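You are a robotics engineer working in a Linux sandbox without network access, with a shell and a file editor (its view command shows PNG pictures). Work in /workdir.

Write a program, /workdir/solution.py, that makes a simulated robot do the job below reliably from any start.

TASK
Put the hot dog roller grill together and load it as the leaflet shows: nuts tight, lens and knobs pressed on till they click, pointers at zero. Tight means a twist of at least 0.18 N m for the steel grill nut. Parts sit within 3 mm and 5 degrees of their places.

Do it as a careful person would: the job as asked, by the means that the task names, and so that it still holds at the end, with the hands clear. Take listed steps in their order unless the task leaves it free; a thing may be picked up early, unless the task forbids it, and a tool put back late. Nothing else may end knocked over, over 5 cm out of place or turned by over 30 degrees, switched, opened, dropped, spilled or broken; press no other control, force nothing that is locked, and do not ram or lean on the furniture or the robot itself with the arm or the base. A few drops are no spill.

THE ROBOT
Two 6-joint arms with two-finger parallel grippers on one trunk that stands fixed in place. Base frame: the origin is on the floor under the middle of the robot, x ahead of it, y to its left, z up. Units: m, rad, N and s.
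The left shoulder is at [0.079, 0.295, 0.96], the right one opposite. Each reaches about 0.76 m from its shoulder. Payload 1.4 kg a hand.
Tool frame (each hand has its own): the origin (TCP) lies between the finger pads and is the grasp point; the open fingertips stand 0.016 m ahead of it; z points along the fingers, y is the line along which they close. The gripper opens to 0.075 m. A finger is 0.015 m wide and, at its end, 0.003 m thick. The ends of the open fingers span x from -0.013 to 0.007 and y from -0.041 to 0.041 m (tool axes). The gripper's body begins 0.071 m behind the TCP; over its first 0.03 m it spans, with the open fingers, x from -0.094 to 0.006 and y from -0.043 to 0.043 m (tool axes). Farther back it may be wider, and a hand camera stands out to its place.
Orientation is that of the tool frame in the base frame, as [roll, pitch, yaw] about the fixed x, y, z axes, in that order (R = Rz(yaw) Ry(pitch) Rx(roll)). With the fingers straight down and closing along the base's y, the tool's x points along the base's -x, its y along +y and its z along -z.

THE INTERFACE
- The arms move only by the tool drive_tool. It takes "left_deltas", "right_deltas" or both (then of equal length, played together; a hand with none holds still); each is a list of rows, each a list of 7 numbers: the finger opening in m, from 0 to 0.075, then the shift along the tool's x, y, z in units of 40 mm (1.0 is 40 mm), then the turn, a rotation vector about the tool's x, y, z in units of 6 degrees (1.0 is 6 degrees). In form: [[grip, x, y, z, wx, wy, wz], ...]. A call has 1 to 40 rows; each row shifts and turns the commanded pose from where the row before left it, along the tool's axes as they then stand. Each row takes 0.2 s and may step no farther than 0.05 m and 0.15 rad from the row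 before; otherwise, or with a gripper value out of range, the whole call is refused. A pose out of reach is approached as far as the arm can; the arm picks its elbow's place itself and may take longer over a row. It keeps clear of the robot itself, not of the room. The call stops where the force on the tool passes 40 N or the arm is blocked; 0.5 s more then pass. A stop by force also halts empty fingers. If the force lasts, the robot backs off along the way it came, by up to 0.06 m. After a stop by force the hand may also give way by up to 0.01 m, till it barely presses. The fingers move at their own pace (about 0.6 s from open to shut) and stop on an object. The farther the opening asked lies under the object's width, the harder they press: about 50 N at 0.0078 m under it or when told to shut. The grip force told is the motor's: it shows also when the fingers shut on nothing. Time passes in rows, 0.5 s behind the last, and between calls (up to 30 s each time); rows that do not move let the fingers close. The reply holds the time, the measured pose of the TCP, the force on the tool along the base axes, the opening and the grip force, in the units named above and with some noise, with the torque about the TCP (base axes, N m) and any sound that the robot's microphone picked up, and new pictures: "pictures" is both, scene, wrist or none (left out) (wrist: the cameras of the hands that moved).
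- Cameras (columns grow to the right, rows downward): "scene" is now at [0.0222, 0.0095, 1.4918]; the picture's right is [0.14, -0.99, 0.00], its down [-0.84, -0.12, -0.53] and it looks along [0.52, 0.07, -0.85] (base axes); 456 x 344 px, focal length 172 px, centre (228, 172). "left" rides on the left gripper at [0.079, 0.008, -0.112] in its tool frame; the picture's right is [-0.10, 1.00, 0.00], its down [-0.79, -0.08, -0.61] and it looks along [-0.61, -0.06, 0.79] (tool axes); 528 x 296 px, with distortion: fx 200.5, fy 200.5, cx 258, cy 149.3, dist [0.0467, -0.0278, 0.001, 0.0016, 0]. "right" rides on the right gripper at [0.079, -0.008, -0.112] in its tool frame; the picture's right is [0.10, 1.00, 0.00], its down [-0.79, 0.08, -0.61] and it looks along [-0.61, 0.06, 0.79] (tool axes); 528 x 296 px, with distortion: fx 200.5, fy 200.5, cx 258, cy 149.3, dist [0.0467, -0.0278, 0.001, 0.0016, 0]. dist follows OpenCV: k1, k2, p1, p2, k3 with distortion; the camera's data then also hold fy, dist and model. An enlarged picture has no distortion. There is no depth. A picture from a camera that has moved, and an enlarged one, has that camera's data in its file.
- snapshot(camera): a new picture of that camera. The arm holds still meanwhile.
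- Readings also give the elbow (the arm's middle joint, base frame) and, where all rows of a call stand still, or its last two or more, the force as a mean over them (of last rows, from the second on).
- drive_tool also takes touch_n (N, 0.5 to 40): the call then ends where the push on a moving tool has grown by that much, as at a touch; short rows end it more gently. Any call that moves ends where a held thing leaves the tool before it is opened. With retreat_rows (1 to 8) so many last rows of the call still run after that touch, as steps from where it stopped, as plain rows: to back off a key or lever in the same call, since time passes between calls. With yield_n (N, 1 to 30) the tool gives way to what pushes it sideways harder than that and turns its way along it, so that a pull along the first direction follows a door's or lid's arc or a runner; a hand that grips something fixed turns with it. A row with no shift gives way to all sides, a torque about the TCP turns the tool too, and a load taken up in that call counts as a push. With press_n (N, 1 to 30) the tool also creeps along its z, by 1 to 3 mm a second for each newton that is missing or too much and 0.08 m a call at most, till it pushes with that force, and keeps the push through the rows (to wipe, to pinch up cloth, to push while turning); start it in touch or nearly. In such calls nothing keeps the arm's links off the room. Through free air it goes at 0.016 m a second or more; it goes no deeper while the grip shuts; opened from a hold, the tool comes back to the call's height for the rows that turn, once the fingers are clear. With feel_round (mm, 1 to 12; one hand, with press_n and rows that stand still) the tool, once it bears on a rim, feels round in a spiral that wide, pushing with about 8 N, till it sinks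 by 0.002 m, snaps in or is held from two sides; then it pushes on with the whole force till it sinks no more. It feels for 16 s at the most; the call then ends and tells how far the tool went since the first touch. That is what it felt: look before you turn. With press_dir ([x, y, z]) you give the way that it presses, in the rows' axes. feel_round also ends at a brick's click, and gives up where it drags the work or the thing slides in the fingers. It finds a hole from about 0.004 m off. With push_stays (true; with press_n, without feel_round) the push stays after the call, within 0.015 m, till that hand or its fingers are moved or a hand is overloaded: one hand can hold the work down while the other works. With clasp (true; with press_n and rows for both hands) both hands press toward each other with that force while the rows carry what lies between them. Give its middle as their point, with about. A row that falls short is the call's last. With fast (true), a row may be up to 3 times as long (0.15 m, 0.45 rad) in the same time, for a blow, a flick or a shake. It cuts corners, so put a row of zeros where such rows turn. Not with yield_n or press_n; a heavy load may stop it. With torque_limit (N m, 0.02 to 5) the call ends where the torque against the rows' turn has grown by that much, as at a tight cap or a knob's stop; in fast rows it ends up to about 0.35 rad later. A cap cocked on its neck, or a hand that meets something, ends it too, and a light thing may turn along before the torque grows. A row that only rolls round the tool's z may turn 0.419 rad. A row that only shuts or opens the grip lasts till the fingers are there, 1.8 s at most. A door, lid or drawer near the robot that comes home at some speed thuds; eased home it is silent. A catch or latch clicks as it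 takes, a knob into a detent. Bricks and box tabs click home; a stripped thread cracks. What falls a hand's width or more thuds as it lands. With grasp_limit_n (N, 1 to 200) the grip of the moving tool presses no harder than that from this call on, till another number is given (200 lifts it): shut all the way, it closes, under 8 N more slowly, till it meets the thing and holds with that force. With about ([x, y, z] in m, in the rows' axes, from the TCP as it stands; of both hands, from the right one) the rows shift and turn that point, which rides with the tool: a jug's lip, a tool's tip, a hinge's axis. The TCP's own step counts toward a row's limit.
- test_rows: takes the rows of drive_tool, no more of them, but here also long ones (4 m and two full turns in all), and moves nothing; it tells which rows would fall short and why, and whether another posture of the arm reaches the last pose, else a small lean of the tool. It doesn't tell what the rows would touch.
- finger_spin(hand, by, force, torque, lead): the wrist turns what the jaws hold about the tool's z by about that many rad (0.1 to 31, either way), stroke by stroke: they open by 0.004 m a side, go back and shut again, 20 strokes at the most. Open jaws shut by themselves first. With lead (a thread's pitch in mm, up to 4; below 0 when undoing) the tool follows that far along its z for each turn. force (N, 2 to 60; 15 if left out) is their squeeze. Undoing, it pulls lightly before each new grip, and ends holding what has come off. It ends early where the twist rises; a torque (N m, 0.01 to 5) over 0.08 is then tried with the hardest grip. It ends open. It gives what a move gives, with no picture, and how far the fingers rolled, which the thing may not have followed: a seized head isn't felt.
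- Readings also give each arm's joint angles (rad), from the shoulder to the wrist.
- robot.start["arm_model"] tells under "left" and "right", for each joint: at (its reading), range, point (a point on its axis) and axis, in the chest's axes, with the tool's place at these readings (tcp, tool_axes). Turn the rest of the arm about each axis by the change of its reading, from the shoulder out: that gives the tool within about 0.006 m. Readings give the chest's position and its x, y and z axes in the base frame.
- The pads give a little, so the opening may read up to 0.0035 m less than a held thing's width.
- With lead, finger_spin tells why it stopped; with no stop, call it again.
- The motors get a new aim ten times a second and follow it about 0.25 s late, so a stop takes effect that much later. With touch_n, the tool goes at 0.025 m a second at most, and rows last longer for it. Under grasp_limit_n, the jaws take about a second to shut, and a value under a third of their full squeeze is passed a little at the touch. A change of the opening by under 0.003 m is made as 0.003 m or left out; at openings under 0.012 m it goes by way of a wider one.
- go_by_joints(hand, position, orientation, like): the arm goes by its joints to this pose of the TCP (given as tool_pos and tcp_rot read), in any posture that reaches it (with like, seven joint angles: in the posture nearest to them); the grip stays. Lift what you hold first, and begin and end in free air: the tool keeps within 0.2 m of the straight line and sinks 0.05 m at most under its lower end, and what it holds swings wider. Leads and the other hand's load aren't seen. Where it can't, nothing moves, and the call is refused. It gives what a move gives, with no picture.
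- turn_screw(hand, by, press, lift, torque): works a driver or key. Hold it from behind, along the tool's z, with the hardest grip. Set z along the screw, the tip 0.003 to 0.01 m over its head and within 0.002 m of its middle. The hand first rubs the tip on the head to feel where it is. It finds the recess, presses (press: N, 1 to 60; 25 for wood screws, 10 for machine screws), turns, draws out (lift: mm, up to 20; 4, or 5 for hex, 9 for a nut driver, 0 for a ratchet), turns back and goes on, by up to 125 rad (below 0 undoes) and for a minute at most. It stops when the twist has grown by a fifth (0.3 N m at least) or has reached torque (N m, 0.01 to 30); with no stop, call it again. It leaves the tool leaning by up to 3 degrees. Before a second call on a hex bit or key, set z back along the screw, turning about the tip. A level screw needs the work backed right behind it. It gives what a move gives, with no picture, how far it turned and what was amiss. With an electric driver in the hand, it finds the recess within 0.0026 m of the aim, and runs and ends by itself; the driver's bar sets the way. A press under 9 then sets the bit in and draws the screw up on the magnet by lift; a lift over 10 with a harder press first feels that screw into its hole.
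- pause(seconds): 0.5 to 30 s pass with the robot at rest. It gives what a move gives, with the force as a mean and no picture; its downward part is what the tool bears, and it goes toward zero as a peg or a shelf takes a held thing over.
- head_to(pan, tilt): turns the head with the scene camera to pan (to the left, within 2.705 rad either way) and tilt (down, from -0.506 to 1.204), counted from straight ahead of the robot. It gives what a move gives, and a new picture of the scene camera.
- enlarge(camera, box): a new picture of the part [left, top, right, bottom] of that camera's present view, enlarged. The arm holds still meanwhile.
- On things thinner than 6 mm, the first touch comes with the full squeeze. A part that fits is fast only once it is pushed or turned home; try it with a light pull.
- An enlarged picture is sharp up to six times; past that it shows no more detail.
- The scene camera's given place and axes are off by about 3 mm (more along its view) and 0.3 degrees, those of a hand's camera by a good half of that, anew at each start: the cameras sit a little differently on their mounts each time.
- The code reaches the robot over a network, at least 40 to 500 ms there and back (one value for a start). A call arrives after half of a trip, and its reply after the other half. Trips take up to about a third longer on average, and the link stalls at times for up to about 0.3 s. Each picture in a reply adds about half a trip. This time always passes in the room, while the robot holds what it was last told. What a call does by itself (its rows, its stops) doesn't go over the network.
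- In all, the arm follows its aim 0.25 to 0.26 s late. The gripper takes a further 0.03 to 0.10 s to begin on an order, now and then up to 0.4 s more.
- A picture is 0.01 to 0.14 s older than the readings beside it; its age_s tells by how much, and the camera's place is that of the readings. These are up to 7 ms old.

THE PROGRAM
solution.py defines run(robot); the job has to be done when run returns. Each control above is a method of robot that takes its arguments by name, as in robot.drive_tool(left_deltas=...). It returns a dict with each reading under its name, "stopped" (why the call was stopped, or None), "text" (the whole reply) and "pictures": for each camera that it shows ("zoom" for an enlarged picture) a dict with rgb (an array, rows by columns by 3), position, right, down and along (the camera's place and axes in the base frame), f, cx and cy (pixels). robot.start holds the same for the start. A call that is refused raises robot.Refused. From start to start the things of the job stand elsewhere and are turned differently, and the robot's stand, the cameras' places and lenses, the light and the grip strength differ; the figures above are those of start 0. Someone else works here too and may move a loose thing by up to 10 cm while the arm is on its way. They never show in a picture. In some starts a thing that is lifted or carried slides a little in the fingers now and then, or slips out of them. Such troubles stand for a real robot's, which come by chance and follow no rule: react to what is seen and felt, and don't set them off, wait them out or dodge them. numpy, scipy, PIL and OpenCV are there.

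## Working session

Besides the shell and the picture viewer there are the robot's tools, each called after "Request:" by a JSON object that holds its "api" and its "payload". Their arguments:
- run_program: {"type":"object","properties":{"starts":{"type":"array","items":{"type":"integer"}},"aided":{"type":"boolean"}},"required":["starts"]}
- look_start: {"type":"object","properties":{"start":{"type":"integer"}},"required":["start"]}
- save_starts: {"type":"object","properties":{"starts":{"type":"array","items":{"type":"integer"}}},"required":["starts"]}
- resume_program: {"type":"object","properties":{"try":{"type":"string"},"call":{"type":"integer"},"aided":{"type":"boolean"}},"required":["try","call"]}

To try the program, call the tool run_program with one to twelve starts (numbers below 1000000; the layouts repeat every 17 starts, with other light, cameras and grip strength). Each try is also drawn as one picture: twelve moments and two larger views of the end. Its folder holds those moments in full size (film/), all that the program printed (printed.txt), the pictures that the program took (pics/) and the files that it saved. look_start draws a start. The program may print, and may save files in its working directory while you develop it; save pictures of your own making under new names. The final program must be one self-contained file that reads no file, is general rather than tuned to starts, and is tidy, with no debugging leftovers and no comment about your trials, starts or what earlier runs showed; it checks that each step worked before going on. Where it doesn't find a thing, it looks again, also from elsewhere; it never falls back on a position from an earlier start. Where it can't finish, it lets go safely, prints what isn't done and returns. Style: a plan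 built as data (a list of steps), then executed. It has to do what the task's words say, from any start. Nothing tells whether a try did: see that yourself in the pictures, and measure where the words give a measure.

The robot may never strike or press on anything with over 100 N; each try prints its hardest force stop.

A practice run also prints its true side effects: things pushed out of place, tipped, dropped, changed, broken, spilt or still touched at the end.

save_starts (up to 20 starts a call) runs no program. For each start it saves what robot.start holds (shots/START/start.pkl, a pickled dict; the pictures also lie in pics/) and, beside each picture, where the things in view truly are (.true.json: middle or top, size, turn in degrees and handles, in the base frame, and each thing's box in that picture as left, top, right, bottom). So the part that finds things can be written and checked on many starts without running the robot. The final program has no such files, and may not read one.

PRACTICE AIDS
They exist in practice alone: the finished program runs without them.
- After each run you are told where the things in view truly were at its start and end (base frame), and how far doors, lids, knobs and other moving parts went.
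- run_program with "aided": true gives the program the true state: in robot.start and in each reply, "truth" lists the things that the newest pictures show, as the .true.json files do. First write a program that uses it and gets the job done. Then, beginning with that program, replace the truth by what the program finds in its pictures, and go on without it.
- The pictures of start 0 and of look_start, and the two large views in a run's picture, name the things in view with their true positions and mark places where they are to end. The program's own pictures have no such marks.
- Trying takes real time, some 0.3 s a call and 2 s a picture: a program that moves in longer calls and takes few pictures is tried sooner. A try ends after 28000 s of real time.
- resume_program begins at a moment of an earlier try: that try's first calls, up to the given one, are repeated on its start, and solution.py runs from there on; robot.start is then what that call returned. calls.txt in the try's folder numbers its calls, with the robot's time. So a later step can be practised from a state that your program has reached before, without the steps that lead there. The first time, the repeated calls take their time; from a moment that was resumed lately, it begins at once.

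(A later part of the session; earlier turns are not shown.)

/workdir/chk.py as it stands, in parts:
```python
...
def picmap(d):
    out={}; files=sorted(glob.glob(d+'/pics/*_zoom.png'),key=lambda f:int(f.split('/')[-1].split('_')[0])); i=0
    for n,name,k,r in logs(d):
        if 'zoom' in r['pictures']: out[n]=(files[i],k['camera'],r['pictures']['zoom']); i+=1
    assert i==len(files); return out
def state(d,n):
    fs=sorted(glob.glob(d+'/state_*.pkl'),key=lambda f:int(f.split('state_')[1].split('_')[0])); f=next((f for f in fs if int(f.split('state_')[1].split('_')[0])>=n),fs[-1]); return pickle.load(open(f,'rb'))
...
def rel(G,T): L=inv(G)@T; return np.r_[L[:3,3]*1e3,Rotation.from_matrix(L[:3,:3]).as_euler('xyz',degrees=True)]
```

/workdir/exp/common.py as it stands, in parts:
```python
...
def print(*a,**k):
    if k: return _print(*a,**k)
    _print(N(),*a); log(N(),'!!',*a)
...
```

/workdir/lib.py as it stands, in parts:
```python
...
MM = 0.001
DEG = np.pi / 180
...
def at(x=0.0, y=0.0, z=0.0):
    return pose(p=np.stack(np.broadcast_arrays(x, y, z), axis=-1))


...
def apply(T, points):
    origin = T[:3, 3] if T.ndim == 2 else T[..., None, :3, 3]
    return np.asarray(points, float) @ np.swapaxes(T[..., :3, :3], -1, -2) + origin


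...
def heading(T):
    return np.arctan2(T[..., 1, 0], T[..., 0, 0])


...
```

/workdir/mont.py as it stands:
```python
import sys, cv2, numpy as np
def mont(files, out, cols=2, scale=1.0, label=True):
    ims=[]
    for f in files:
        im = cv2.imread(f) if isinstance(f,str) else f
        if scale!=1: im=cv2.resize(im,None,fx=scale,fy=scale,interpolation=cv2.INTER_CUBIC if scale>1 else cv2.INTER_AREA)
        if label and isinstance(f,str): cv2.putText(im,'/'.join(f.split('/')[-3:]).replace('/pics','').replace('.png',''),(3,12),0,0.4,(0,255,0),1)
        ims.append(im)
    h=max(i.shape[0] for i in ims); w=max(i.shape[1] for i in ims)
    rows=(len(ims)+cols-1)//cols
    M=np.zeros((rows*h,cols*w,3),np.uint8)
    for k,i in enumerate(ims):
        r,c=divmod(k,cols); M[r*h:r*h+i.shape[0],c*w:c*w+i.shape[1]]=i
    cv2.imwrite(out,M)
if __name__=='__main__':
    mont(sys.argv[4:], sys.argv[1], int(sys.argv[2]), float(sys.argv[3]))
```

```bash
cd /workdir && cat exp/rec.py exp/common.py exp/e13.py; cat chk.py | head -80
```

```text
import pickle, time, os
np.set_printoptions(precision=2,suppress=True,linewidth=200)
U=np.array([1e3]*3+[57.3]*3)
LOG=[]
def log(*a):
    with open('trace.txt','a') as f: print(*a,file=f)
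def F(v,d=1): return '['+' '.join(f'{x:.{d}f}' for x in np.ravel(v))+']'
class Rec:
    def __init__(s,robot):
        s.r=robot; s.start=robot.start; s.Refused=robot.Refused; s.f=open('log.pkl','wb'); s.n=0; s.dump('start',{},robot.start); s.t=0; s.job=None; s.base=0; LOG.append(s)
    def dump(s,name,k,r):
        d={a:b for a,b in r.items() if a!='pictures'}
        d['pictures']={c:{a:b for a,b in p.items() if a!='rgb'} for c,p in r.get('pictures',{}).items()}
        pickle.dump((s.n,name,k,d),s.f); s.f.flush()
    def __getattr__(s,name):
        if name.startswith('__'): raise AttributeError(name)
        def call(**k):
            r=getattr(s.r,name)(**k); s.n+=1; s.dump(name,k,r); s.t=r.get('t',s.t)
            if r.get('stopped'): log(f'#{s.n} STOPPED',r['stopped'])
            if r.get('heard'): log(f'#{s.n} HEARD',r['heard'])
            return r
        return call
def N(): return f'#{LOG[0].n}'
def overlay(view,shape,T,screens,name):
    im=cv2.resize(view.rgb[:,:,::-1],None,fx=1.5,fy=1.5,interpolation=cv2.INTER_CUBIC)
    P=view.visible(shape,T,screens,5)[0]
    for u,v in (view.project(apply(T,P))+0.5)*1.5-0.5: cv2.circle(im,(int(round(u*4)),int(round(v*4))),3,(0,255,0),-1,cv2.LINE_AA,2)
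    cv2.putText(im,name,(3,14),0,.5,(255,255,0),1); cv2.imwrite(f'o_{name.split()[0]}.jpg',im,[cv2.IMWRITE_JPEG_QUALITY,88])
def shape_name(shape): return 'grill' if shape is GRILL else next((k.name.split()[-1] for k in KINDS if k.shape is shape),'fingers')
_locate=locate
LAST={}
def locate(shape,prior,cov,views,screens=(),**k):
    fit=_locate(shape,prior,cov,views,screens,**k); LAST.update(shape=shape,cov=cov,fit=fit,prior=prior,T=fit.T.copy(),views=[(v,v.camera.copy()) for v in views]); return fit
_observe=Arm.observe
def observe(self,shape,place,views,slack,screens=(),*a,**k):
    tool=self.tool(); t0=time.process_time(); r=_observe(self,shape,place,views,slack,screens,*a,**k); fit=LAST['fit']
    name=f'{LOG[0].n:04d}_{shape_name(shape)}'
    for i,(v,cam) in enumerate(LAST['views']):
        keep=v.camera; v.camera=cam; overlay(v,shape,LAST['T'],screens,name+'b'*i+f' {fit.share:.2f}'); v.camera=keep
    log(N(),'SEE',self.side[0],shape_name(shape),'ok' if r else 'FAIL',f'share {fit.share:.2f} n {fit.count} off',F(offset(LAST['prior'],LAST['T'])*U),'sd',F(np.sqrt(np.diag(fit.covariance))*U,2),'tool',F(offset(tool,self.tool())*U),f'{time.process_time()-t0:.1f}s')
    return r
Arm.observe=observe
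_move=Arm.move
def move(self,T,*a,**k):
    way=offset(self.tool(),T); r=_move(self,T,*a,**k)
    log(N(),'  mv',self.side[0],'way',F((way*U)[:3],0),'miss',F(offset(self.tool(),T)*U),'lead',F((self.lead*U)[:3],0),'F',F(self.force),'M',F(self.moment,2),f'w {self.width*1e3:.1f}'+(' push '+F(k['push']) if 'push' in k else ''))
    return r
Arm.move=move
_swing=Arm.swing
def swing(self,path,*a,**k):
    _swing(self,path,*a,**k); log(N(),' swing',self.side[0],'q',F(self.q/DEG,0),'miss',F(offset(self.reading,self.aim)*U),f't {LOG[0].t:.0f}')
Arm.swing=swing
_jaws=Arm.jaws
def jaws(self,o,**k):
    tool=self.tool(); _jaws(self,o,**k); log(N(),' jaws',self.side[0],f'{o*1e3:.1f} -> {self.width*1e3:.1f} f {self.reply[self.side+"_gripper_force"]:.0f} moved',F(offset(tool,self.tool())*U),'F',F(self.force))
Arm.jaws=jaws
def H(job,x,y,z,yaw=0): return job.scene.grill@at(x*MM,y*MM,z*MM)@turn(EZ,yaw*DEG)
def show(job,T): L=inv(job.scene.grill)@T; return F(L[:3,3]*1e3)+f' yaw {heading(L)/DEG:.1f}'
def say(*a): print(*a); log(N(),'==',*a)
def dump_state(job,name):
    pickle.dump(dict(grill=job.scene.grill,leaflet=job.scene.leaflet,fixtures=[(next((k.name for k in KINDS if k.stand is s),None),T) for s,T in job.scene.fixtures[2:]],things=[(t.kind.name,t.T,t.doubt,t.placed,t.astray) for t in job.scene.things],fix=job.head.fix,
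        arms=[dict({k:getattr(a,k) for k in ('x','P','aim','q','lash','lead','opening','grip','calibrated','mount','reading')},held=job.scene.things.index(a.held) if a.held else None) for a in job.arms]),open(name,'wb'))

def checkpoint(job,name): dump_state(job,f'state_{LOG[0].n+getattr(LOG[0],"base",0)}_{name}.pkl')
def restore(robot,path):
    st=pickle.load(open(path,'rb')); now=robot.start; s0=int(path.split('_start')[1].split('/')[0]); robot.base=int(path.split('state_')[1].split('_')[0])
    first=pickle.load(open(os.path.dirname(path)+'/first.pkl','rb')); robot.start=first; job=Job(robot); robot.start=now
    K={k.name:k for k in KINDS}; sc=job.scene=Scene(st['grill'],st['leaflet']); sc.fixtures+=[(K[n].stand,T) for n,T in st['fixtures']]; sc.things=[Thing(K[n],*r) for n,*r in st['things']]
    job.head.fix=st['fix']; job.head.wide.camera=job.head.wide.camera@st['fix']
    for a,d in zip(job.arms,st['arms']):
        held=d.pop('held'); a.__dict__.update(d); a.held=None if held is None else sc.things[held]
        x,P=a.x.copy(),a.P.copy(); a.note(now); a.x,a.P=x,P
    pickle.dump(first,open('first.pkl','wb')); return job
def begin(robot):
    pickle.dump(robot.start,open('first.pkl','wb')); return Job(robot)
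def which(robot):
    import glob
    for f in glob.glob('/workdir/shots/*/start.pkl'):
        s=pickle.load(open(f,'rb'))
        if norm(np.subtract(s['left_tool_pos'],robot.start['left_tool_pos']))+norm(s['pictures']['scene']['position']-np.array(robot.start['pictures']['scene']['position']))<0.0015: return int(f.split('/')[-2])
def snap(job,arm,name,pts):
    v=arm.view(pts); cv2.imwrite(f'z_{LOG[0].n:04d}_{name}.jpg',v.rgb[:,:,::-1]); return v
def hsnap(job,name,pts):
    v=job.head.view(pts); cv2.imwrite(f'z_{LOG[0].n:04d}_{name}.jpg',v.rgb[:,:,::-1]); return v
def traced(cls,name,before=None,after=None):
    f=getattr(cls,name)
    def g(self,*a,**k):
        if before: log(N(),'>>',name,before(self,*a,**k))
        r=f(self,*a,**k)
        if after: log(N(),'<<',name,after(self,r,*a,**k))
        return r
    setattr(cls,name,g)
def tilt(T): return np.arccos(-T[2,2])/DEG
traced(Job,'pick',lambda j,g,*a:f'{g.thing.kind.name} {g.arm.side} cost {g.cost:.1f} hold {F(g.hold[:3,3]*1e3,0)} tilt {tilt(g.hold):.0f} lean {lean(g.tool):.0f} '+show(j,g.thing.T))
traced(Job,'pull',lambda j,p:f'{p.thing.kind.name} {p.arm.side} cost {p.cost:.1f} tilt {tilt(p.start):.0f} push {p.push} '+show(j,p.thing.T)+' way '+F(p.way*1e3,0)+' to '+show(j,p.end),lambda j,r,p:show(j,p.thing.T))
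traced(Job,'relay',lambda j,r:f'{r.first.thing.kind.name} {r.first.arm.side}->{r.second.arm.side} cost {r.cost:.1f} to '+show(j,r.tool@inv(r.first.hold)))
traced(Job,'find_again',lambda j,t:f'{t.kind.name} '+show(j,t.T))
traced(Job,'lower',None,lambda j,r,arm,*a:f'{r} '+show(j,arm.load()))
traced(Job,'recover',lambda j,**k:k)
_measure=Job.measure
def measure(self,thing,home,views,sc):
    try: return _measure(self,thing,home,views,sc)
    finally:
        fit=LAST['fit']; prior,cov=LAST['prior'],LAST['cov']
        if views[-1] is not None:
            for i,v in enumerate(views): overlay(v,thing.kind.shape,fit.T,sc,f'{LOG[0].n:04d}_check{i} {fit.share:.2f}')
            log(N(),'<< check',thing.kind.name,f'share {fit.share:.2f} n {fit.count} off',F(offset(prior,fit.T)*U),'sd',F(np.sqrt(np.diag(fit.covariance))*U,2),show(self,fit.T))
            for v in views: v.maps={}
            pickle.dump((thing.kind.name,prior,cov,[({k:x for k,x in v.__dict__.items() if k not in('image','screens')},[(sh.__dict__,T,m) for sh,T,m in v.screens]) for v in views],self.scene.grill,[(t.kind.name,t.T) for t in self.scene.things if t is not thing],[(sh.__dict__,T,m) for sh,T,m in sc[:1]],None),open(f'chk_{LOG[0].n:04d}.pkl','wb'))
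Job.measure=measure
traced(Job,'centre',lambda j,s,t:t.kind.name)
traced(Job,'look_down',lambda j,t,h:t.kind.name)
traced(Job,'take_hold',lambda j,g:f'{g.thing.kind.name} {g.arm.side}')
_over=Job.overview
def overview(self):
    try: return _over(self)
    finally: fit=LAST['fit']; log(N(),'OVER',f'share {fit.share:.2f} n {fit.count} off',F(offset(LAST['prior'],fit.T)*U))
Job.overview=overview
_follow=Arm.follow
def follow(self,o,poses,*a,**k):
    r=_follow(self,o,poses,*a,**k); log(N(),'  fo',self.side[0],len(poses),'miss',F(r*U),'F',F(self.force),'M',F(self.moment,2),f'w {self.width*1e3:.1f} f {self.squeeze:.0f} t {LOG[0].t:.0f}'); return r
Arm.follow=follow
_tw=Arm.twist_about
def tw(self,p): r=_tw(self,p); log(N(),f'  twist {r:.2f} yaw {heading(self.tool())/DEG:.1f}'); return r
Arm.twist_about=tw
traced(Job,'lay_aside',lambda j,*a,**k:'')
traced(Job,'wring',lambda j,*a:'',lambda j,r,*a:r)
traced(Job,'press',lambda j,*a:'')
traced(Job,'sight',None,lambda j,r,k,*a:f'{k.name} '+(show(j,r.T) if r else 'none'))
_print=print
def print(*a,**k):
    if k: return _print(*a,**k)
    _print(N(),*a); log(N(),'!!',*a)
def go(job,steps):
    fails=0
    try:
        for step in steps:
            checkpoint(job,step.name.replace(' ','_')); log(N(),'== STEP',step.name,f't {LOG[0].t:.0f} cpu {time.process_time():.0f}')
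            try: job.carry_out(step)
            except Trouble as e:
                print('GAVE UP',step.name,e); fails+=1
                if fails>1 or any(a.held for a in job.arms): break
                for t in job.scene.things:
                    if t.astray: t.astray,t.placed=False,True
    finally:
        job.withdraw(); checkpoint(job,'end'); hsnap(job,'end',padded(H(job,0,0,60)[:3,3],0.16)); print(f'END t {LOG[0].t:.0f} cpu {time.process_time():.0f}')
_pointing=pointing
def pointing(kind,view,T):
    r=_pointing(kind,view,T)
    if kind is KNOB:
        log(N(),f'  pointing {heading(r)/DEG:.1f}')
        c=view.project(apply(T,(0,0,.022))); s=norm(view.project(apply(T,(0.016,0,.022)))-c)+norm(view.project(apply(T,(0,0.016,.022)))-c)
        im=view.rgb[:,:,::-1].copy()
        for u,v in view.project(apply(T@r,[(x,0,.022) for x in (0,.013,.015)])): cv2.circle(im,(int(round(u)),int(round(v))),1,(0,255,0),-1)
        im=im[max(int(c[1]-s),0):max(int(c[1]+s),1),max(int(c[0]-s),0):max(int(c[0]+s),1)]
        if im.size: cv2.imwrite(f'p_{LOG[0].n:04d}.jpg',im)
    return r
_realign=Arm.realign
def realign(self):
    a=offset(self.reading,self.aim)*U; was=self.adrift; t=LOG[0].t; _realign(self); log(N(),' REALIGN',self.side[0],was,self.adrift,F(a),'->',F(offset(self.reading,self.aim)*U),f'{LOG[0].t-t:.1f}s')
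Arm.realign=realign
_rest=Arm.come_to_rest
def rest(self):
    n,b=LOG[0].n,self.reading; _rest(self)
    if LOG[0].n>n: log(N(),'  rest',self.side[0],LOG[0].n-n,f'q3 {self.q[2]/DEG:.0f} moved',F((offset(b,self.reading)*U)[:3]))
Arm.come_to_rest=rest
def run(robot):
    robot=Rec(robot); job=begin(robot); job.survey(); sc=job.scene
    say([sum(t.kind is k for t in sc.things) for k in KINDS]); go(job,make_plan())
"""helpers to look at saved check views"""
import sys,types,pickle,glob,numpy as np,cv2
S=types.ModuleType('sol'); sys.modules['sol']=S; exec(compile(open('/workdir/lib.py').read(),'lib.py','exec'),S.__dict__)
globals().update({k:v for k,v in S.__dict__.items() if not k.startswith('__')})
np.set_printoptions(precision=2,suppress=True,linewidth=200); U=np.array([1e3]*3+[57.3]*3); K={k.name:k for k in KINDS}
def mkshape(sd): s=Shape(); s.__dict__.update(sd); return s
def load(path):
    name,prior,cov,vs,grill,things,tool,width=pickle.load(open(path,'rb')); views=[]
    for d,scr in vs:
        v=View(dict(rgb=d['rgb'],f=d['f'],cx=d['centre'][0]+.5,cy=d['centre'][1]+.5),d['camera'])
        for sd,T,m in scr: s=Shape(); s.__dict__.update(sd); v.screens.append((s,T,m))
        views.append(v)
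    first=[(hand_shape(width),tool,2*MM)] if width is not None else [] if len(vs)==1 else [(mkshape(tool[0][0]),*tool[0][1:])]
    screens=first+[(GRILL,grill,.5*MM)]+[(K[n].shape,T,.5*MM) for n,T in things]
    return types.SimpleNamespace(kind=K[name],prior=prior,cov=cov,views=views,grill=grill,screens=screens,tool=tool,width=width,things=things)
def draw(v,items,box=None,s=2.,gamma=.6,spacing=6):
    im=(255*(v.rgb[:,:,::-1]/255.)**gamma).astype(np.uint8); im=cv2.resize(im,None,fx=s,fy=s,interpolation=cv2.INTER_CUBIC)
    for (shape,T,scr),col in zip(items,[(0,255,0),(255,255,0),(255,0,255)]):
        P=v.visible(shape,T,scr,spacing)[0]
        for u,w in (v.project(apply(T,P))+0.5)*s-0.5: cv2.circle(im,(int(round(u*4)),int(round(w*4))),3,col,-1,cv2.LINE_AA,2)
    if box is not None: im=im[int(max(box[1],0)*s):int(box[3]*s),int(max(box[0],0)*s):int(box[2]*s)]
    return im
def around(v,p,r): c=v.project(np.array(p)); return [c[0]-r,c[1]-r,c[0]+r,c[1]+r]
def sheet(ims,cols,path='/workdir/v/a.png'):
    h=max(i.shape[0] for i in ims); w=max(i.shape[1] for i in ims); rows=-(-len(ims)//cols); o=np.zeros((rows*h,cols*w,3),np.uint8)
    for n,i in enumerate(ims): o[n//cols*h:n//cols*h+i.shape[0],n%cols*w:n%cols*w+i.shape[1]]=i
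    cv2.imwrite(path,o); print(o.shape)
import json,functools
@functools.lru_cache(None)
def logs(d):
    f=open(d+'/log.pkl','rb'); L=[]
    try:
        while True: L.append(pickle.load(f))
    except EOFError: return L
@functools.lru_cache(None)
def picmap(d):
    out={}; files=sorted(glob.glob(d+'/pics/*_zoom.png'),key=lambda f:int(f.split('/')[-1].split('_')[0])); i=0
    for n,name,k,r in logs(d):
        if 'zoom' in r['pictures']: out[n]=(files[i],k['camera'],r['pictures']['zoom']); i+=1
    assert i==len(files); return out
def state(d,n):
    fs=sorted(glob.glob(d+'/state_*.pkl'),key=lambda f:int(f.split('state_')[1].split('_')[0])); f=next((f for f in fs if int(f.split('state_')[1].split('_')[0])>=n),fs[-1]); return pickle.load(open(f,'rb'))
def pic(d,n):
    """view of call n with a rough camera, the arm (or None), the state"""
    f,cam,p=picmap(d)[n]; p=dict(p,rgb=cv2.imread(f)[:,:,::-1]); st=state(d,n)
    if cam=='scene': return View(p,camera_pose(p)@st['fix']),None,st
    a=Arm(types.SimpleNamespace(start=pickle.load(open(d+'/first.pkl','rb'))),cam); s=st['arms'][list(SIDES).index(cam)]
    a.note(next(r for m,_,_,r in logs(d)[n::-1] if cam+'_tool_pos' in r)); a.x=s['x'].copy(); a.x[a.PLAY]=0
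    return View(p,a.camera()),a,st
def anchor(v,st,screens,cov=spread(4,.8)):
    f=locate(GRILL,st['grill'],cov,[v],screens,enough=.9); v.camera=st['grill']@inv(f.T)@v.camera; return f.share
def rel(G,T): L=inv(G)@T; return np.r_[L[:3,3]*1e3,Rotation.from_matrix(L[:3,:3]).as_euler('xyz',degrees=True)]
```

```bash
cd /workdir && ls runs/024_start52 | grep -v -E "^(o_|p_|chk_|state_)" | head -20; ls runs/024_start52/film | head -20; grep -n -E "sight nut|hover" runs/024_start52/trace.txt | grep -v none | head; cat > /tmp/t.py <<'E'
import sys; sys.path.insert(0,'/workdir')
from chk import *
d='/workdir/runs/024_start52'
st=state(d,600); G=st['grill']; print(G[:3,3],heading(G)/DEG, st['leaflet'][:3,3], heading(st['leaflet'])/DEG)
print(apply(G,np.array([233.1,-192,0])*MM), apply(G,np.array([-166.7,-100.8,116])*MM), apply(G,np.array([-156.3,-140,0])*MM))
print(rel(st['leaflet'],G@at(.233,-.192,0)))
pm=picmap(d); print([ (n,pm[n][0].split('/')[-1],pm[n][1]) for n in pm if 530<n<590])
E
python3 /tmp/t.py
```

```text
calls.txt
film
film.png
first.pkl
log.pkl
pics
printed.txt
solution.py
trace.txt
z_1250_end.jpg
00_0s.png
01_68s.png
02_119s.png
03_197s.png
04_311s.png
05_490s.png
06_676s.png
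07_891s.png
08_1099s.png
09_1364s.png
10_1676s.png
11_2024s.png
631:#557 << sight nut [233.1 -192.0 0.3] yaw 0.2
[0.55 0.02 0.74] -0.21080023327131836 [0.68 0.02 0.74] 0.7735735434686956
[ 0.79 -0.18  0.74] [ 0.39 -0.08  0.86] [ 0.4  -0.12  0.74]
[ 100.3  -200.14   -0.32   -0.03    0.09   -0.98]
[(536, '586_zoom.png', 'scene'), (539, '589_zoom.png', 'scene'), (540, '590_zoom.png', 'scene'), (541, '591_zoom.png', 'scene'), (542, '592_zoom.png', 'scene'), (543, '593_zoom.png', 'scene'), (544, '594_zoom.png', 'scene'), (545, '595_zoom.png', 'scene'), (546, '596_zoom.png', 'scene'), (547, '597_zoom.png', 'scene'), (549, '599_zoom.png', 'left'), (552, '602_zoom.png', 'left'), (555, '605_zoom.png', 'right'), (557, '607_zoom.png', 'right'), (558, '608_zoom.png', 'scene'), (560, '610_zoom.png', 'scene'), (561, '611_zoom.png', 'scene'), (562, '613_zoom.png', 'scene'), (563, '614_zoom.png', 'scene'), (564, '615_zoom.png', 'scene'), (565, '616_zoom.png', 'scene'), (566, '617_zoom.png', 'scene'), (567, '618_zoom.png', 'scene'), (568, '619_zoom.png', 'scene'), (570, '621_zoom.png', 'left'), (574, '625_zoom.png', 'left'), (577, '628_zoom.png', 'right'), (579, '630_zoom.png', 'right'), (582, '633_zoom.png', 'left'), (584, '635_zoom.png', 'left'), (587, '638_zoom.png', 'right'), (589, '640_zoom.png', 'right')]
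```

```bash
cd /workdir && cd runs/024_start52 && python3 ../../mont.py ../../v/a.png 2 1.0 pics/586_zoom.png pics/607_zoom.png pics/608_zoom.png pics/610_zoom.png film/07_891s.png film/08_1099s.png
```

```text
(no output)
```

View /workdir/v/a.png

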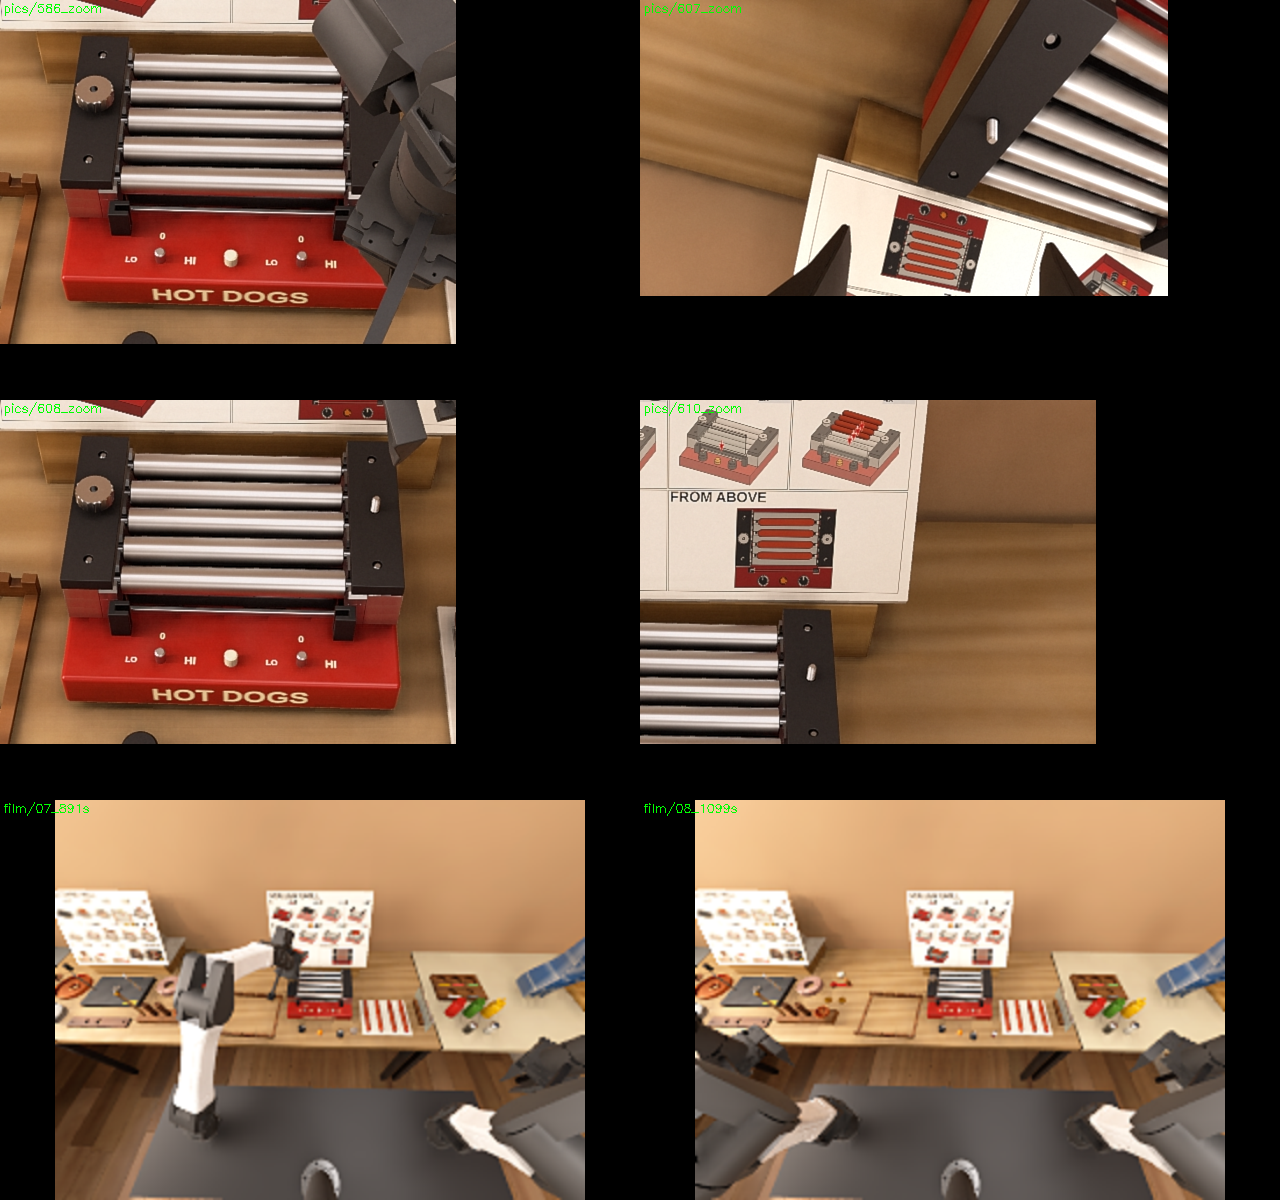

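```bash
cd /workdir && cd runs/024_start52 && python3 ../../mont.py ../../v/a.png 3 1.0 pics/589_zoom.png pics/59[0-7]_zoom.png; grep -E "^53[0-6]" calls.txt | cut -c1-200
```

```text
530 940.9 s enlarge
531 943.3 s drive_tool
532 944.2 s drive_tool
533 945.6 s drive_tool
534 946.5 s drive_tool
535 948.2 s drive_tool
536 948.4 s enlarge
```

View /workdir/v/a.png

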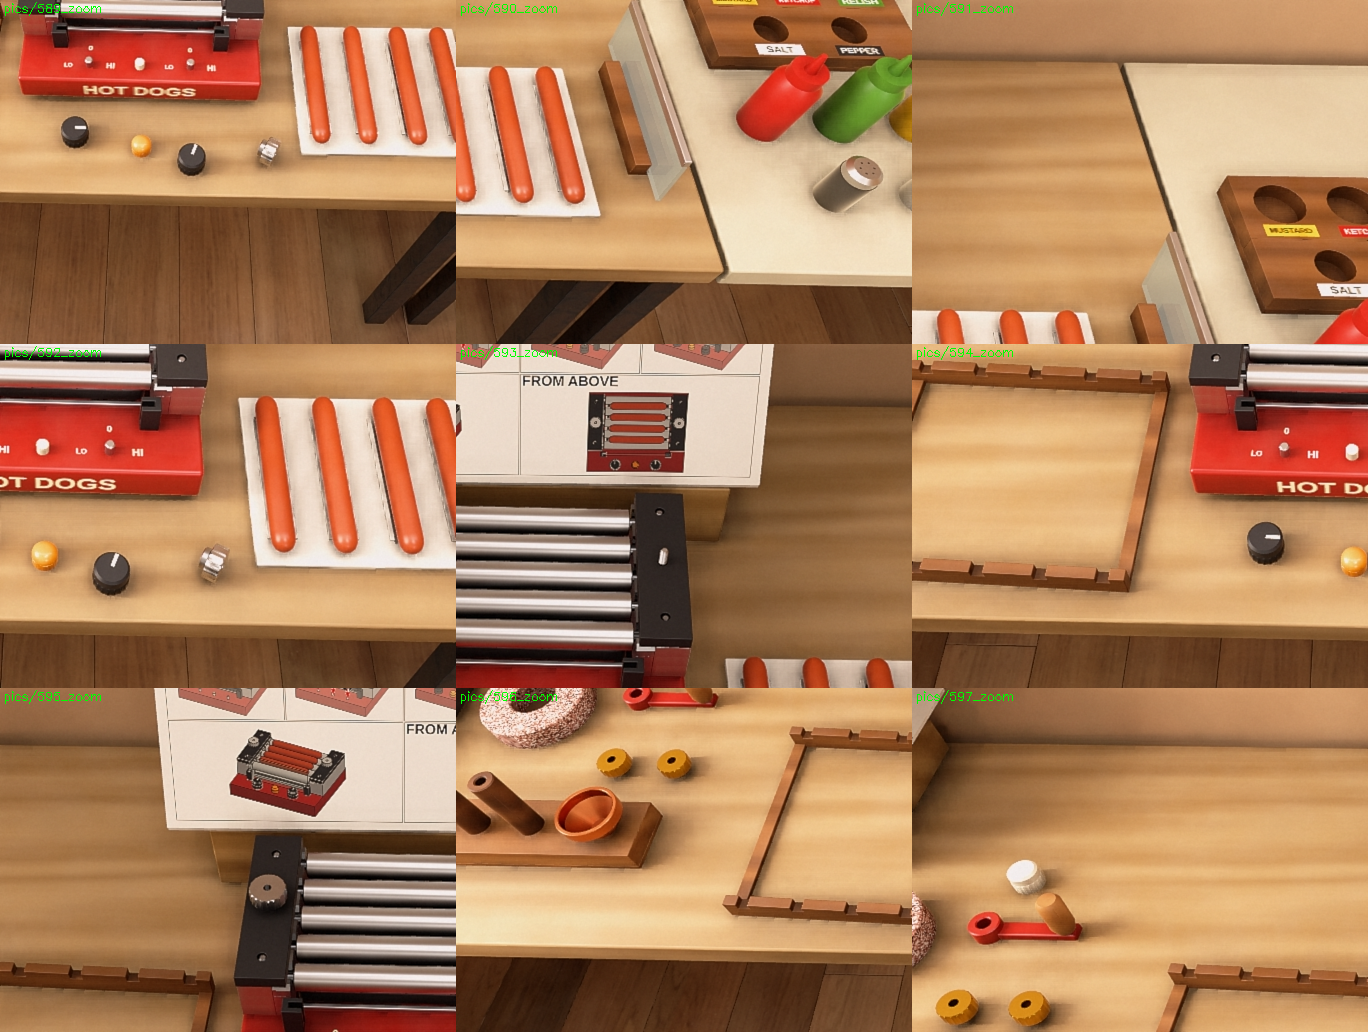

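```bash
cd /workdir && for f in runs/*/printed.txt; do grep -H -E "left the tool|loose in the" $f | cut -c1-130; done; echo; for d in runs/*; do [ -f $d/calls.txt ] && echo -n "$(basename $d):$(wc -l < $d/calls.txt) "; done; echo; cat src/c_kit.py
```

```text
runs/015_start3/printed.txt:<run_path>.Trouble: stopped in row 5 (left hand): the held thing left the tool; the commanded pose is 
runs/017_start6/printed.txt:left nut: stopped in row 22 (left hand): the held thing left the tool; the commanded pose is now the m
runs/017_start6/printed.txt:left nut: stopped in row 20 (left hand): the held thing left the tool; the commanded pose is now the m
runs/017_start6/printed.txt:left nut: stopped in row 22 (left hand): the held thing left the tool; the commanded pose is now the m
runs/017_start6/printed.txt:right nut: stopped in row 17 (right hand): the held thing left the tool; the commanded pose is now the
runs/017_start6/printed.txt:right nut: stopped in row 21 (right hand): the held thing left the tool; the commanded pose is now the
runs/017_start6/printed.txt:right nut: stopped in row 4 (right hand): the held thing left the tool; the commanded pose is now the 
runs/017_start6/printed.txt:right nut: stopped in row 22 (right hand): the held thing left the tool; the commanded pose is now the
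runs/017_start6/printed.txt:<run_path>.Trouble: stopped in row 22 (right hand): the held thing left the tool; the commanded pose i
runs/017_start6/printed.txt:<run_path>.Trouble: stopped in row 1 (right hand): the held thing left the tool; the commanded pose is
runs/019_start24/printed.txt:#784 wiener 3: stopped in row 10 (right hand): the held thing left the tool; the commanded pose is no
runs/020_start22/printed.txt:#216 roller 1: stopped in row 5 (right hand): the held thing left the tool; the commanded pose is now
runs/020_start22/printed.txt:#309 roller 4: stopped in row 5 (right hand): the held thing left the tool; the commanded pose is now
runs/020_start25/printed.txt:#704 wiener 4: stopped in row 8 (right hand): the held thing left the tool; the commanded pose is now
runs/020_start29/printed.txt:#36 drip pan: the drip pan is loose in the fingers
runs/021_start34/printed.txt:#107 roller 1: stopped in row 6 (left hand): the held thing left the tool; the commanded pose is now 
runs/021_start36/printed.txt:#89 drip pan: stopped in row 6 (left hand): the held thing left the tool; the commanded pose is now t
runs/021_start36/printed.txt:#372 roller 3: stopped in row 5 (left hand): the held thing left the tool; the commanded pose is now 
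runs/024_start52/printed.txt:#531 right nut: stopped in row 6 (right hand): the held thing left the tool; the commanded pose is no
runs/024_start53/printed.txt:#491 left axle cover: stopped in row 8 (left hand): the held thing left the tool; the commanded pose 
runs/024_start54/printed.txt:#301 right axle cover: stopped in row 5 (left hand): the held thing left the tool; the commanded pose

001_start0:2 003_start0:10 004_start0:44 005_start5:43 006_start10:38 007_start0:83 007_start14:83 007_start7:83 008_start16:81 008_start4:81 008_start9:81 009_start0:263 009_start11:263 009_start6:263 010_start0:195 010_start6:195 011_start0:73 012_start0:13 012_start1:13 012_start10:13 012_start12:13 012_start13:13 012_start15:13 012_start2:13 012_start3:13 012_start5:13 012_start6:13 012_start7:13 013_start7:13 014_start7:189 015_start3:99 015_start7:111 015_start9:319 016_start10:263 016_start11:48 016_start7:164 017_start2:237 017_start6:1208 017_start7:572 018_start17:1 018_start19:1 018_start23:1 018_start24:1 019_start17:841 019_start19:989 019_start23:1254 019_start24:857 020_start20:761 020_start22:949 020_start25:741 020_start29:756 021_start34:756 021_start36:1316 021_start37:567 021_start38:721 022_start37:93 023_start37:90 024_start49:892 024_start52:1250 024_start53:1118 024_start54:1072 025_start49:92 
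# ---------------------------------------------------------------- the kit (mm; x away from the user, y to the left)

BED_X, DECK_Z, WALL_Z, AXLE_Z = 26.5, 45, 85, 76
SLOT_XS = BED_X + 30 * np.arange(-2, 3)
STUD_Y, STUD_Z, PIN_X = 112, 111, 55
SHAFT_X, SHAFT_Y, SHAFT_Z, LAMP_Z = -87.5, 55, 57, 54
BRACKET_X, BRACKET_Z = -59.5, 75
COVER_HEIGHT = 12


def grill_shape():
    s = Shape()
    r = 4
    x, y, heights = 107.5 - r, 132 - r, (6 + r, DECK_Z - r)
    s.solid([(i * (x + a * r), j * (y + b * r), z + k * c * r)
             for i in SIGNS for j in SIGNS for z, k in zip(heights, (-1, 1))
             for a, b, c in ((1, 0, 0), (0, 1, 0), (0, 0, 1), (.7, .7, 0), (.7, 0, .7), (0, .7, .7))])
    for i, z in itertools.product(SIGNS, heights):
        s.outline((i * x, -y, z), (i * x, y, z), r).outline((-x, i * y, z), (x, i * y, z), r)
    for i, j in itertools.product(SIGNS, SIGNS):
        s.outline((i * x, j * y, heights[0]), (i * x, j * y, heights[1]), r)
    lamp = (SHAFT_X, 0, DECK_Z), (SHAFT_X, 0, LAMP_Z)
    s.rod(*lamp, 5).ring(lamp[0], 5).ring(lamp[1], 5)
    for j in SIGNS:
        a, b = BED_X + j * 67, BED_X + j * 71
        s.box((a, b), (-85, 85), (DECK_Z, 50), False)
        s.line((a, -85, 50), (b, -85, 50), (b, 85, 50), (a, 85, 50), (a, -85, 50))
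        a, b = BED_X - 76, BED_X + 76
        s.box((a, b), (j * 104.1, j * 132), (DECK_Z, WALL_Z - 0.3))
        s.box((a, b), (j * 90, j * 104.1), (DECK_Z, 72), False)
        s.line((a, j * 90, 72), (a, j * 90, DECK_Z), (b, j * 90, DECK_Z), (b, j * 90, 72))
        for k in range(-3, 3):
            p, q = max(BED_X + 30 * k + 4.6, a), min(BED_X + 30 * k + 25.4, b)
            tooth = [(p, 72), (p, 80), (p + 3, WALL_Z), (q - 3, WALL_Z), (q, 80), (q, 72)]
            face = [(u, j * 90, w) for u, w in tooth]
            s.prism(face, (0, j * 14, 0), False).line(*face, *[(q + 9.2, j * 90, 72)] * (k < 2))
            for u, w in tooth[2:4]:
                s.line((u, j * 90, w), (u, j * 104, w))
        for u, top in ((BED_X, STUD_Z), (BED_X - PIN_X, 95), (BED_X + PIN_X, 95)):
            s.rod((u, j * STUD_Y, WALL_Z), (u, j * STUD_Y, top - 1), 3).ring((u, j * STUD_Y, top), 2)
        foot, neck, top = ((SHAFT_X, j * SHAFT_Y, z) for z in (DECK_Z, SHAFT_Z - 1, SHAFT_Z))
        s.rod(foot, neck, 4).ring(neck, 4).ring(top, 3)
        s.box((BRACKET_X - 6.7, BRACKET_X + 6.7), (j * 80.2, j * 95.8), (DECK_Z, BRACKET_Z - 0.2))
        s.line(*[(BRACKET_X + u, j * v, BRACKET_Z - 0.2) for u, v in ((-2.7, 80), (-2.7, 91), (2.7, 91), (2.7, 80))])
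    return s


def pan_shape():
    s = Shape().box((-82, 82), (-61, 61), (0, 2), False)
    for j in SIGNS:
        s.box((-83, 83), (j * 63.5, j * 64.8), (3.8, 15.2), False)
        s.box((j * 84.5, j * 85.8), (-62, 62), (3.8, 15.2), False)
        for r, z, up, out in ((0.8, 15.2, EZ, 0), (3.8, 3.8, -EZ, j)):
            s.outline((-80, j * (65 - r), z), (80, j * (65 - r), z), r, up + out * EY)
            s.outline((j * (86 - r), -59, z), (j * (86 - r), 59, z), r, up + out * EX)
    return s


def roller_shape():
    s = Shape().rod((-87.3, 0, 0), (87.3, 0, 0), 10.9)
    for j in SIGNS:
        s.rod((j * 88.3, 0, 0), (j * 102, 0, 0), 3.95)
        for x, radius in ((87.3, 10.9), (88.3, 9.9), (102, 3.95), (103, 2.95)):
            s.ring((j * x, 0, 0), radius, EX)
    return s


def cover_shape():
    s = Shape().box((-76, 76), (-20, 20), (0, COVER_HEIGHT))
    for x in (-PIN_X, 0, PIN_X):
        s.ring((x, 0, COVER_HEIGHT), 3.5)
    return s


def nut_shape():
    s = Shape().outline((0, 0, 6.2), (0, 0, 16.8), 14.6).drum((0, 0, 6.2), (0, 0, 18), 14.3, 14)
    s.rod((0, 0, 0), (0, 0, 6.2), 8.3)
    for z, radius in ((0, 8.3), (6.2, 14.6), (18, 14), (18, 3.25)):
        s.ring((0, 0, z), radius)
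    return s


def lens_shape():
    s = Shape().rod((0, 0, 0), (0, 0, 9), 10.65).ring((0, 0, 0), 10.65).ball((0, 0, 9), 10.65, EZ)
    return s.drum((0, 0, 9), (0, 0, 15), 10.3, 8.5).drum((0, 0, 15), (0, 0, 19), 8.5, 3)


def knob_shape():
    s = Shape().rod((0, 0, 0.8), (0, 0, 10.5), 14.8).rod((0, 0, 10.5), (0, 0, 19.85), 14.4)
    s.drum((0, 0, 19.85), (0, 0, 22), 14.4, 12.4)
    for z, radius in ((0.8, 14.8), (19.85, 14.4), (22, 12.4)):
        s.ring((0, 0, z), radius)
    return s


def guard_shape():
    return Shape().box((-90, 90), (-2, 2), (0, 66)).box((-90, 90), (-2.9, 2.9), (66, 76))


def wiener_shape():
    s = Shape().rod((-65, 0, 0), (65, 0, 0), 9.8)
    for j in SIGNS:
        s.ball((j * 65, 0, 0), 9.8, j * EX).drum((j * 65, 0, 0), (j * 73, 0, 0), 9.5, 5)
    return s


def leaflet_shape():
    """The leaflet on its plinth, and the wall behind it."""
    s = Shape().line((0, -210, 76), (0, 210, 76), (153, 210, 335), (153, -210, 335), (0, -210, 76))
    s.prism([(0, -210, 76), (153, -210, 335), (190, -210, 335), (190, -210, 76)], (0, 420, 0), False)
    return s.box((0, 190), (-189, 189), (0, 76), False).box((190, 240), (-900, 900), (0, 600), False)


def neighbours_shape():
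    """The room left to whatever stands beside the work, in the leaflet's frame."""
    return Shape().box((-370, 190), (520, 900), (0, 110), False).box((-370, 190), (-900, -510), (0, 170), False)


def rack_shape():
    """The piece of the rack under one roller, in the roller's frame."""
    s = Shape().box((-89, 89), (-25, 25), (-20, -14), False)
    for j in SIGNS:
        s.box((j * 89, j * 104), (-25, 25), (-20, 1), False)
    return s


def tray_shape():
    """The piece of the tray under one wiener, in the wiener's frame."""
    return Shape().box((-85, 85), (-25, 25), (-16, -10), False)


def holder_shape():
    return Shape().box((-56, 56), (-19, 19), (-4, 18), False)


# ---------------------------------------------------------------- the hand (mm, in the tool frame)

TIP_Z = 16
FINGER_CUTS = [(TIP_Z, -6.5, 3.0), (5, -15, 4.6), (-5, -23, 6.2), (-20, -37, 11), (-40, -58, 19), (-56, -94, 23),
               (-72, -94, 25)]  # height, back edge, thickness


def hand_shape(opening):
    s, half = Shape(), opening / MM / 2
    for j, piece in itertools.product(SIGNS, zip(FINGER_CUTS, FINGER_CUTS[1:])):
        s.solid([(x, j * (half + y), z) for z, back, thick in piece for x in (back, 7) for y in (0, thick)])
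    return s.box((-94, 7), (-43, 43), (-88, -68), False).drum((-43.7, 0, -88), (-43.7, 0, -200), 30)


def finger_outlines(opening):
    """The outlines of the fingers as the hand's camera sees them."""
    s, half = Shape(), opening / MM / 2
    outer = [(7, 17.3, -35), (7, 10.85, -20), (7, 5.9, -5), (7, 4.5, 5), (7, 2.5, TIP_Z)]
    inner = [(7, 0, TIP_Z), (-4.6, 0, TIP_Z), (-11.8, 0, 8), (-18.4, 0, 0), (-24.6, 0, -10), (-35.1, 0, -25)]
    for j in SIGNS:
        s.line(*[(x, j * (half + y), z) for x, y, z in outer + inner])
    return s


def finger_points(opening):
    """Points all over the lower part of the fingers."""
    heights, backs, thicks = np.array(FINGER_CUTS[::-1], float).T
    z, u, v, j = grid((16, 13, 10, 7, 3, -1, -6, -12, -19, -27, -36), np.linspace(0, 1, 5), (0, 1), SIGNS)
    x = 7 + u * (np.interp(z, heights, backs) - 7)
    return np.c_[x, j * (opening / MM / 2 + v * np.interp(z, heights, thicks)), z] * MM


def body_points(opening):
    """Points on the rest of the hand: the roots of the fingers, the body, the camera and the wrist."""
    root = opening / MM / 2 + 22
    parts = [grid(np.linspace(-70, 7, 6), np.linspace(-root, root, 5), [-48]),
             grid(np.linspace(-94, 7, 7), np.linspace(-1, 1, 7) * max(45, root), (-66, -100)),
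             grid((20, 40, 60), (-15, 15), [-105]), grid((70, 94), (-22, 0, 22), (-99, -128)),
             grid((-78, -44, -10), (-34, 0, 34), (-130, -165, -200))]
    return np.concatenate([np.c_[tuple(p)] for p in parts]) * MM
```

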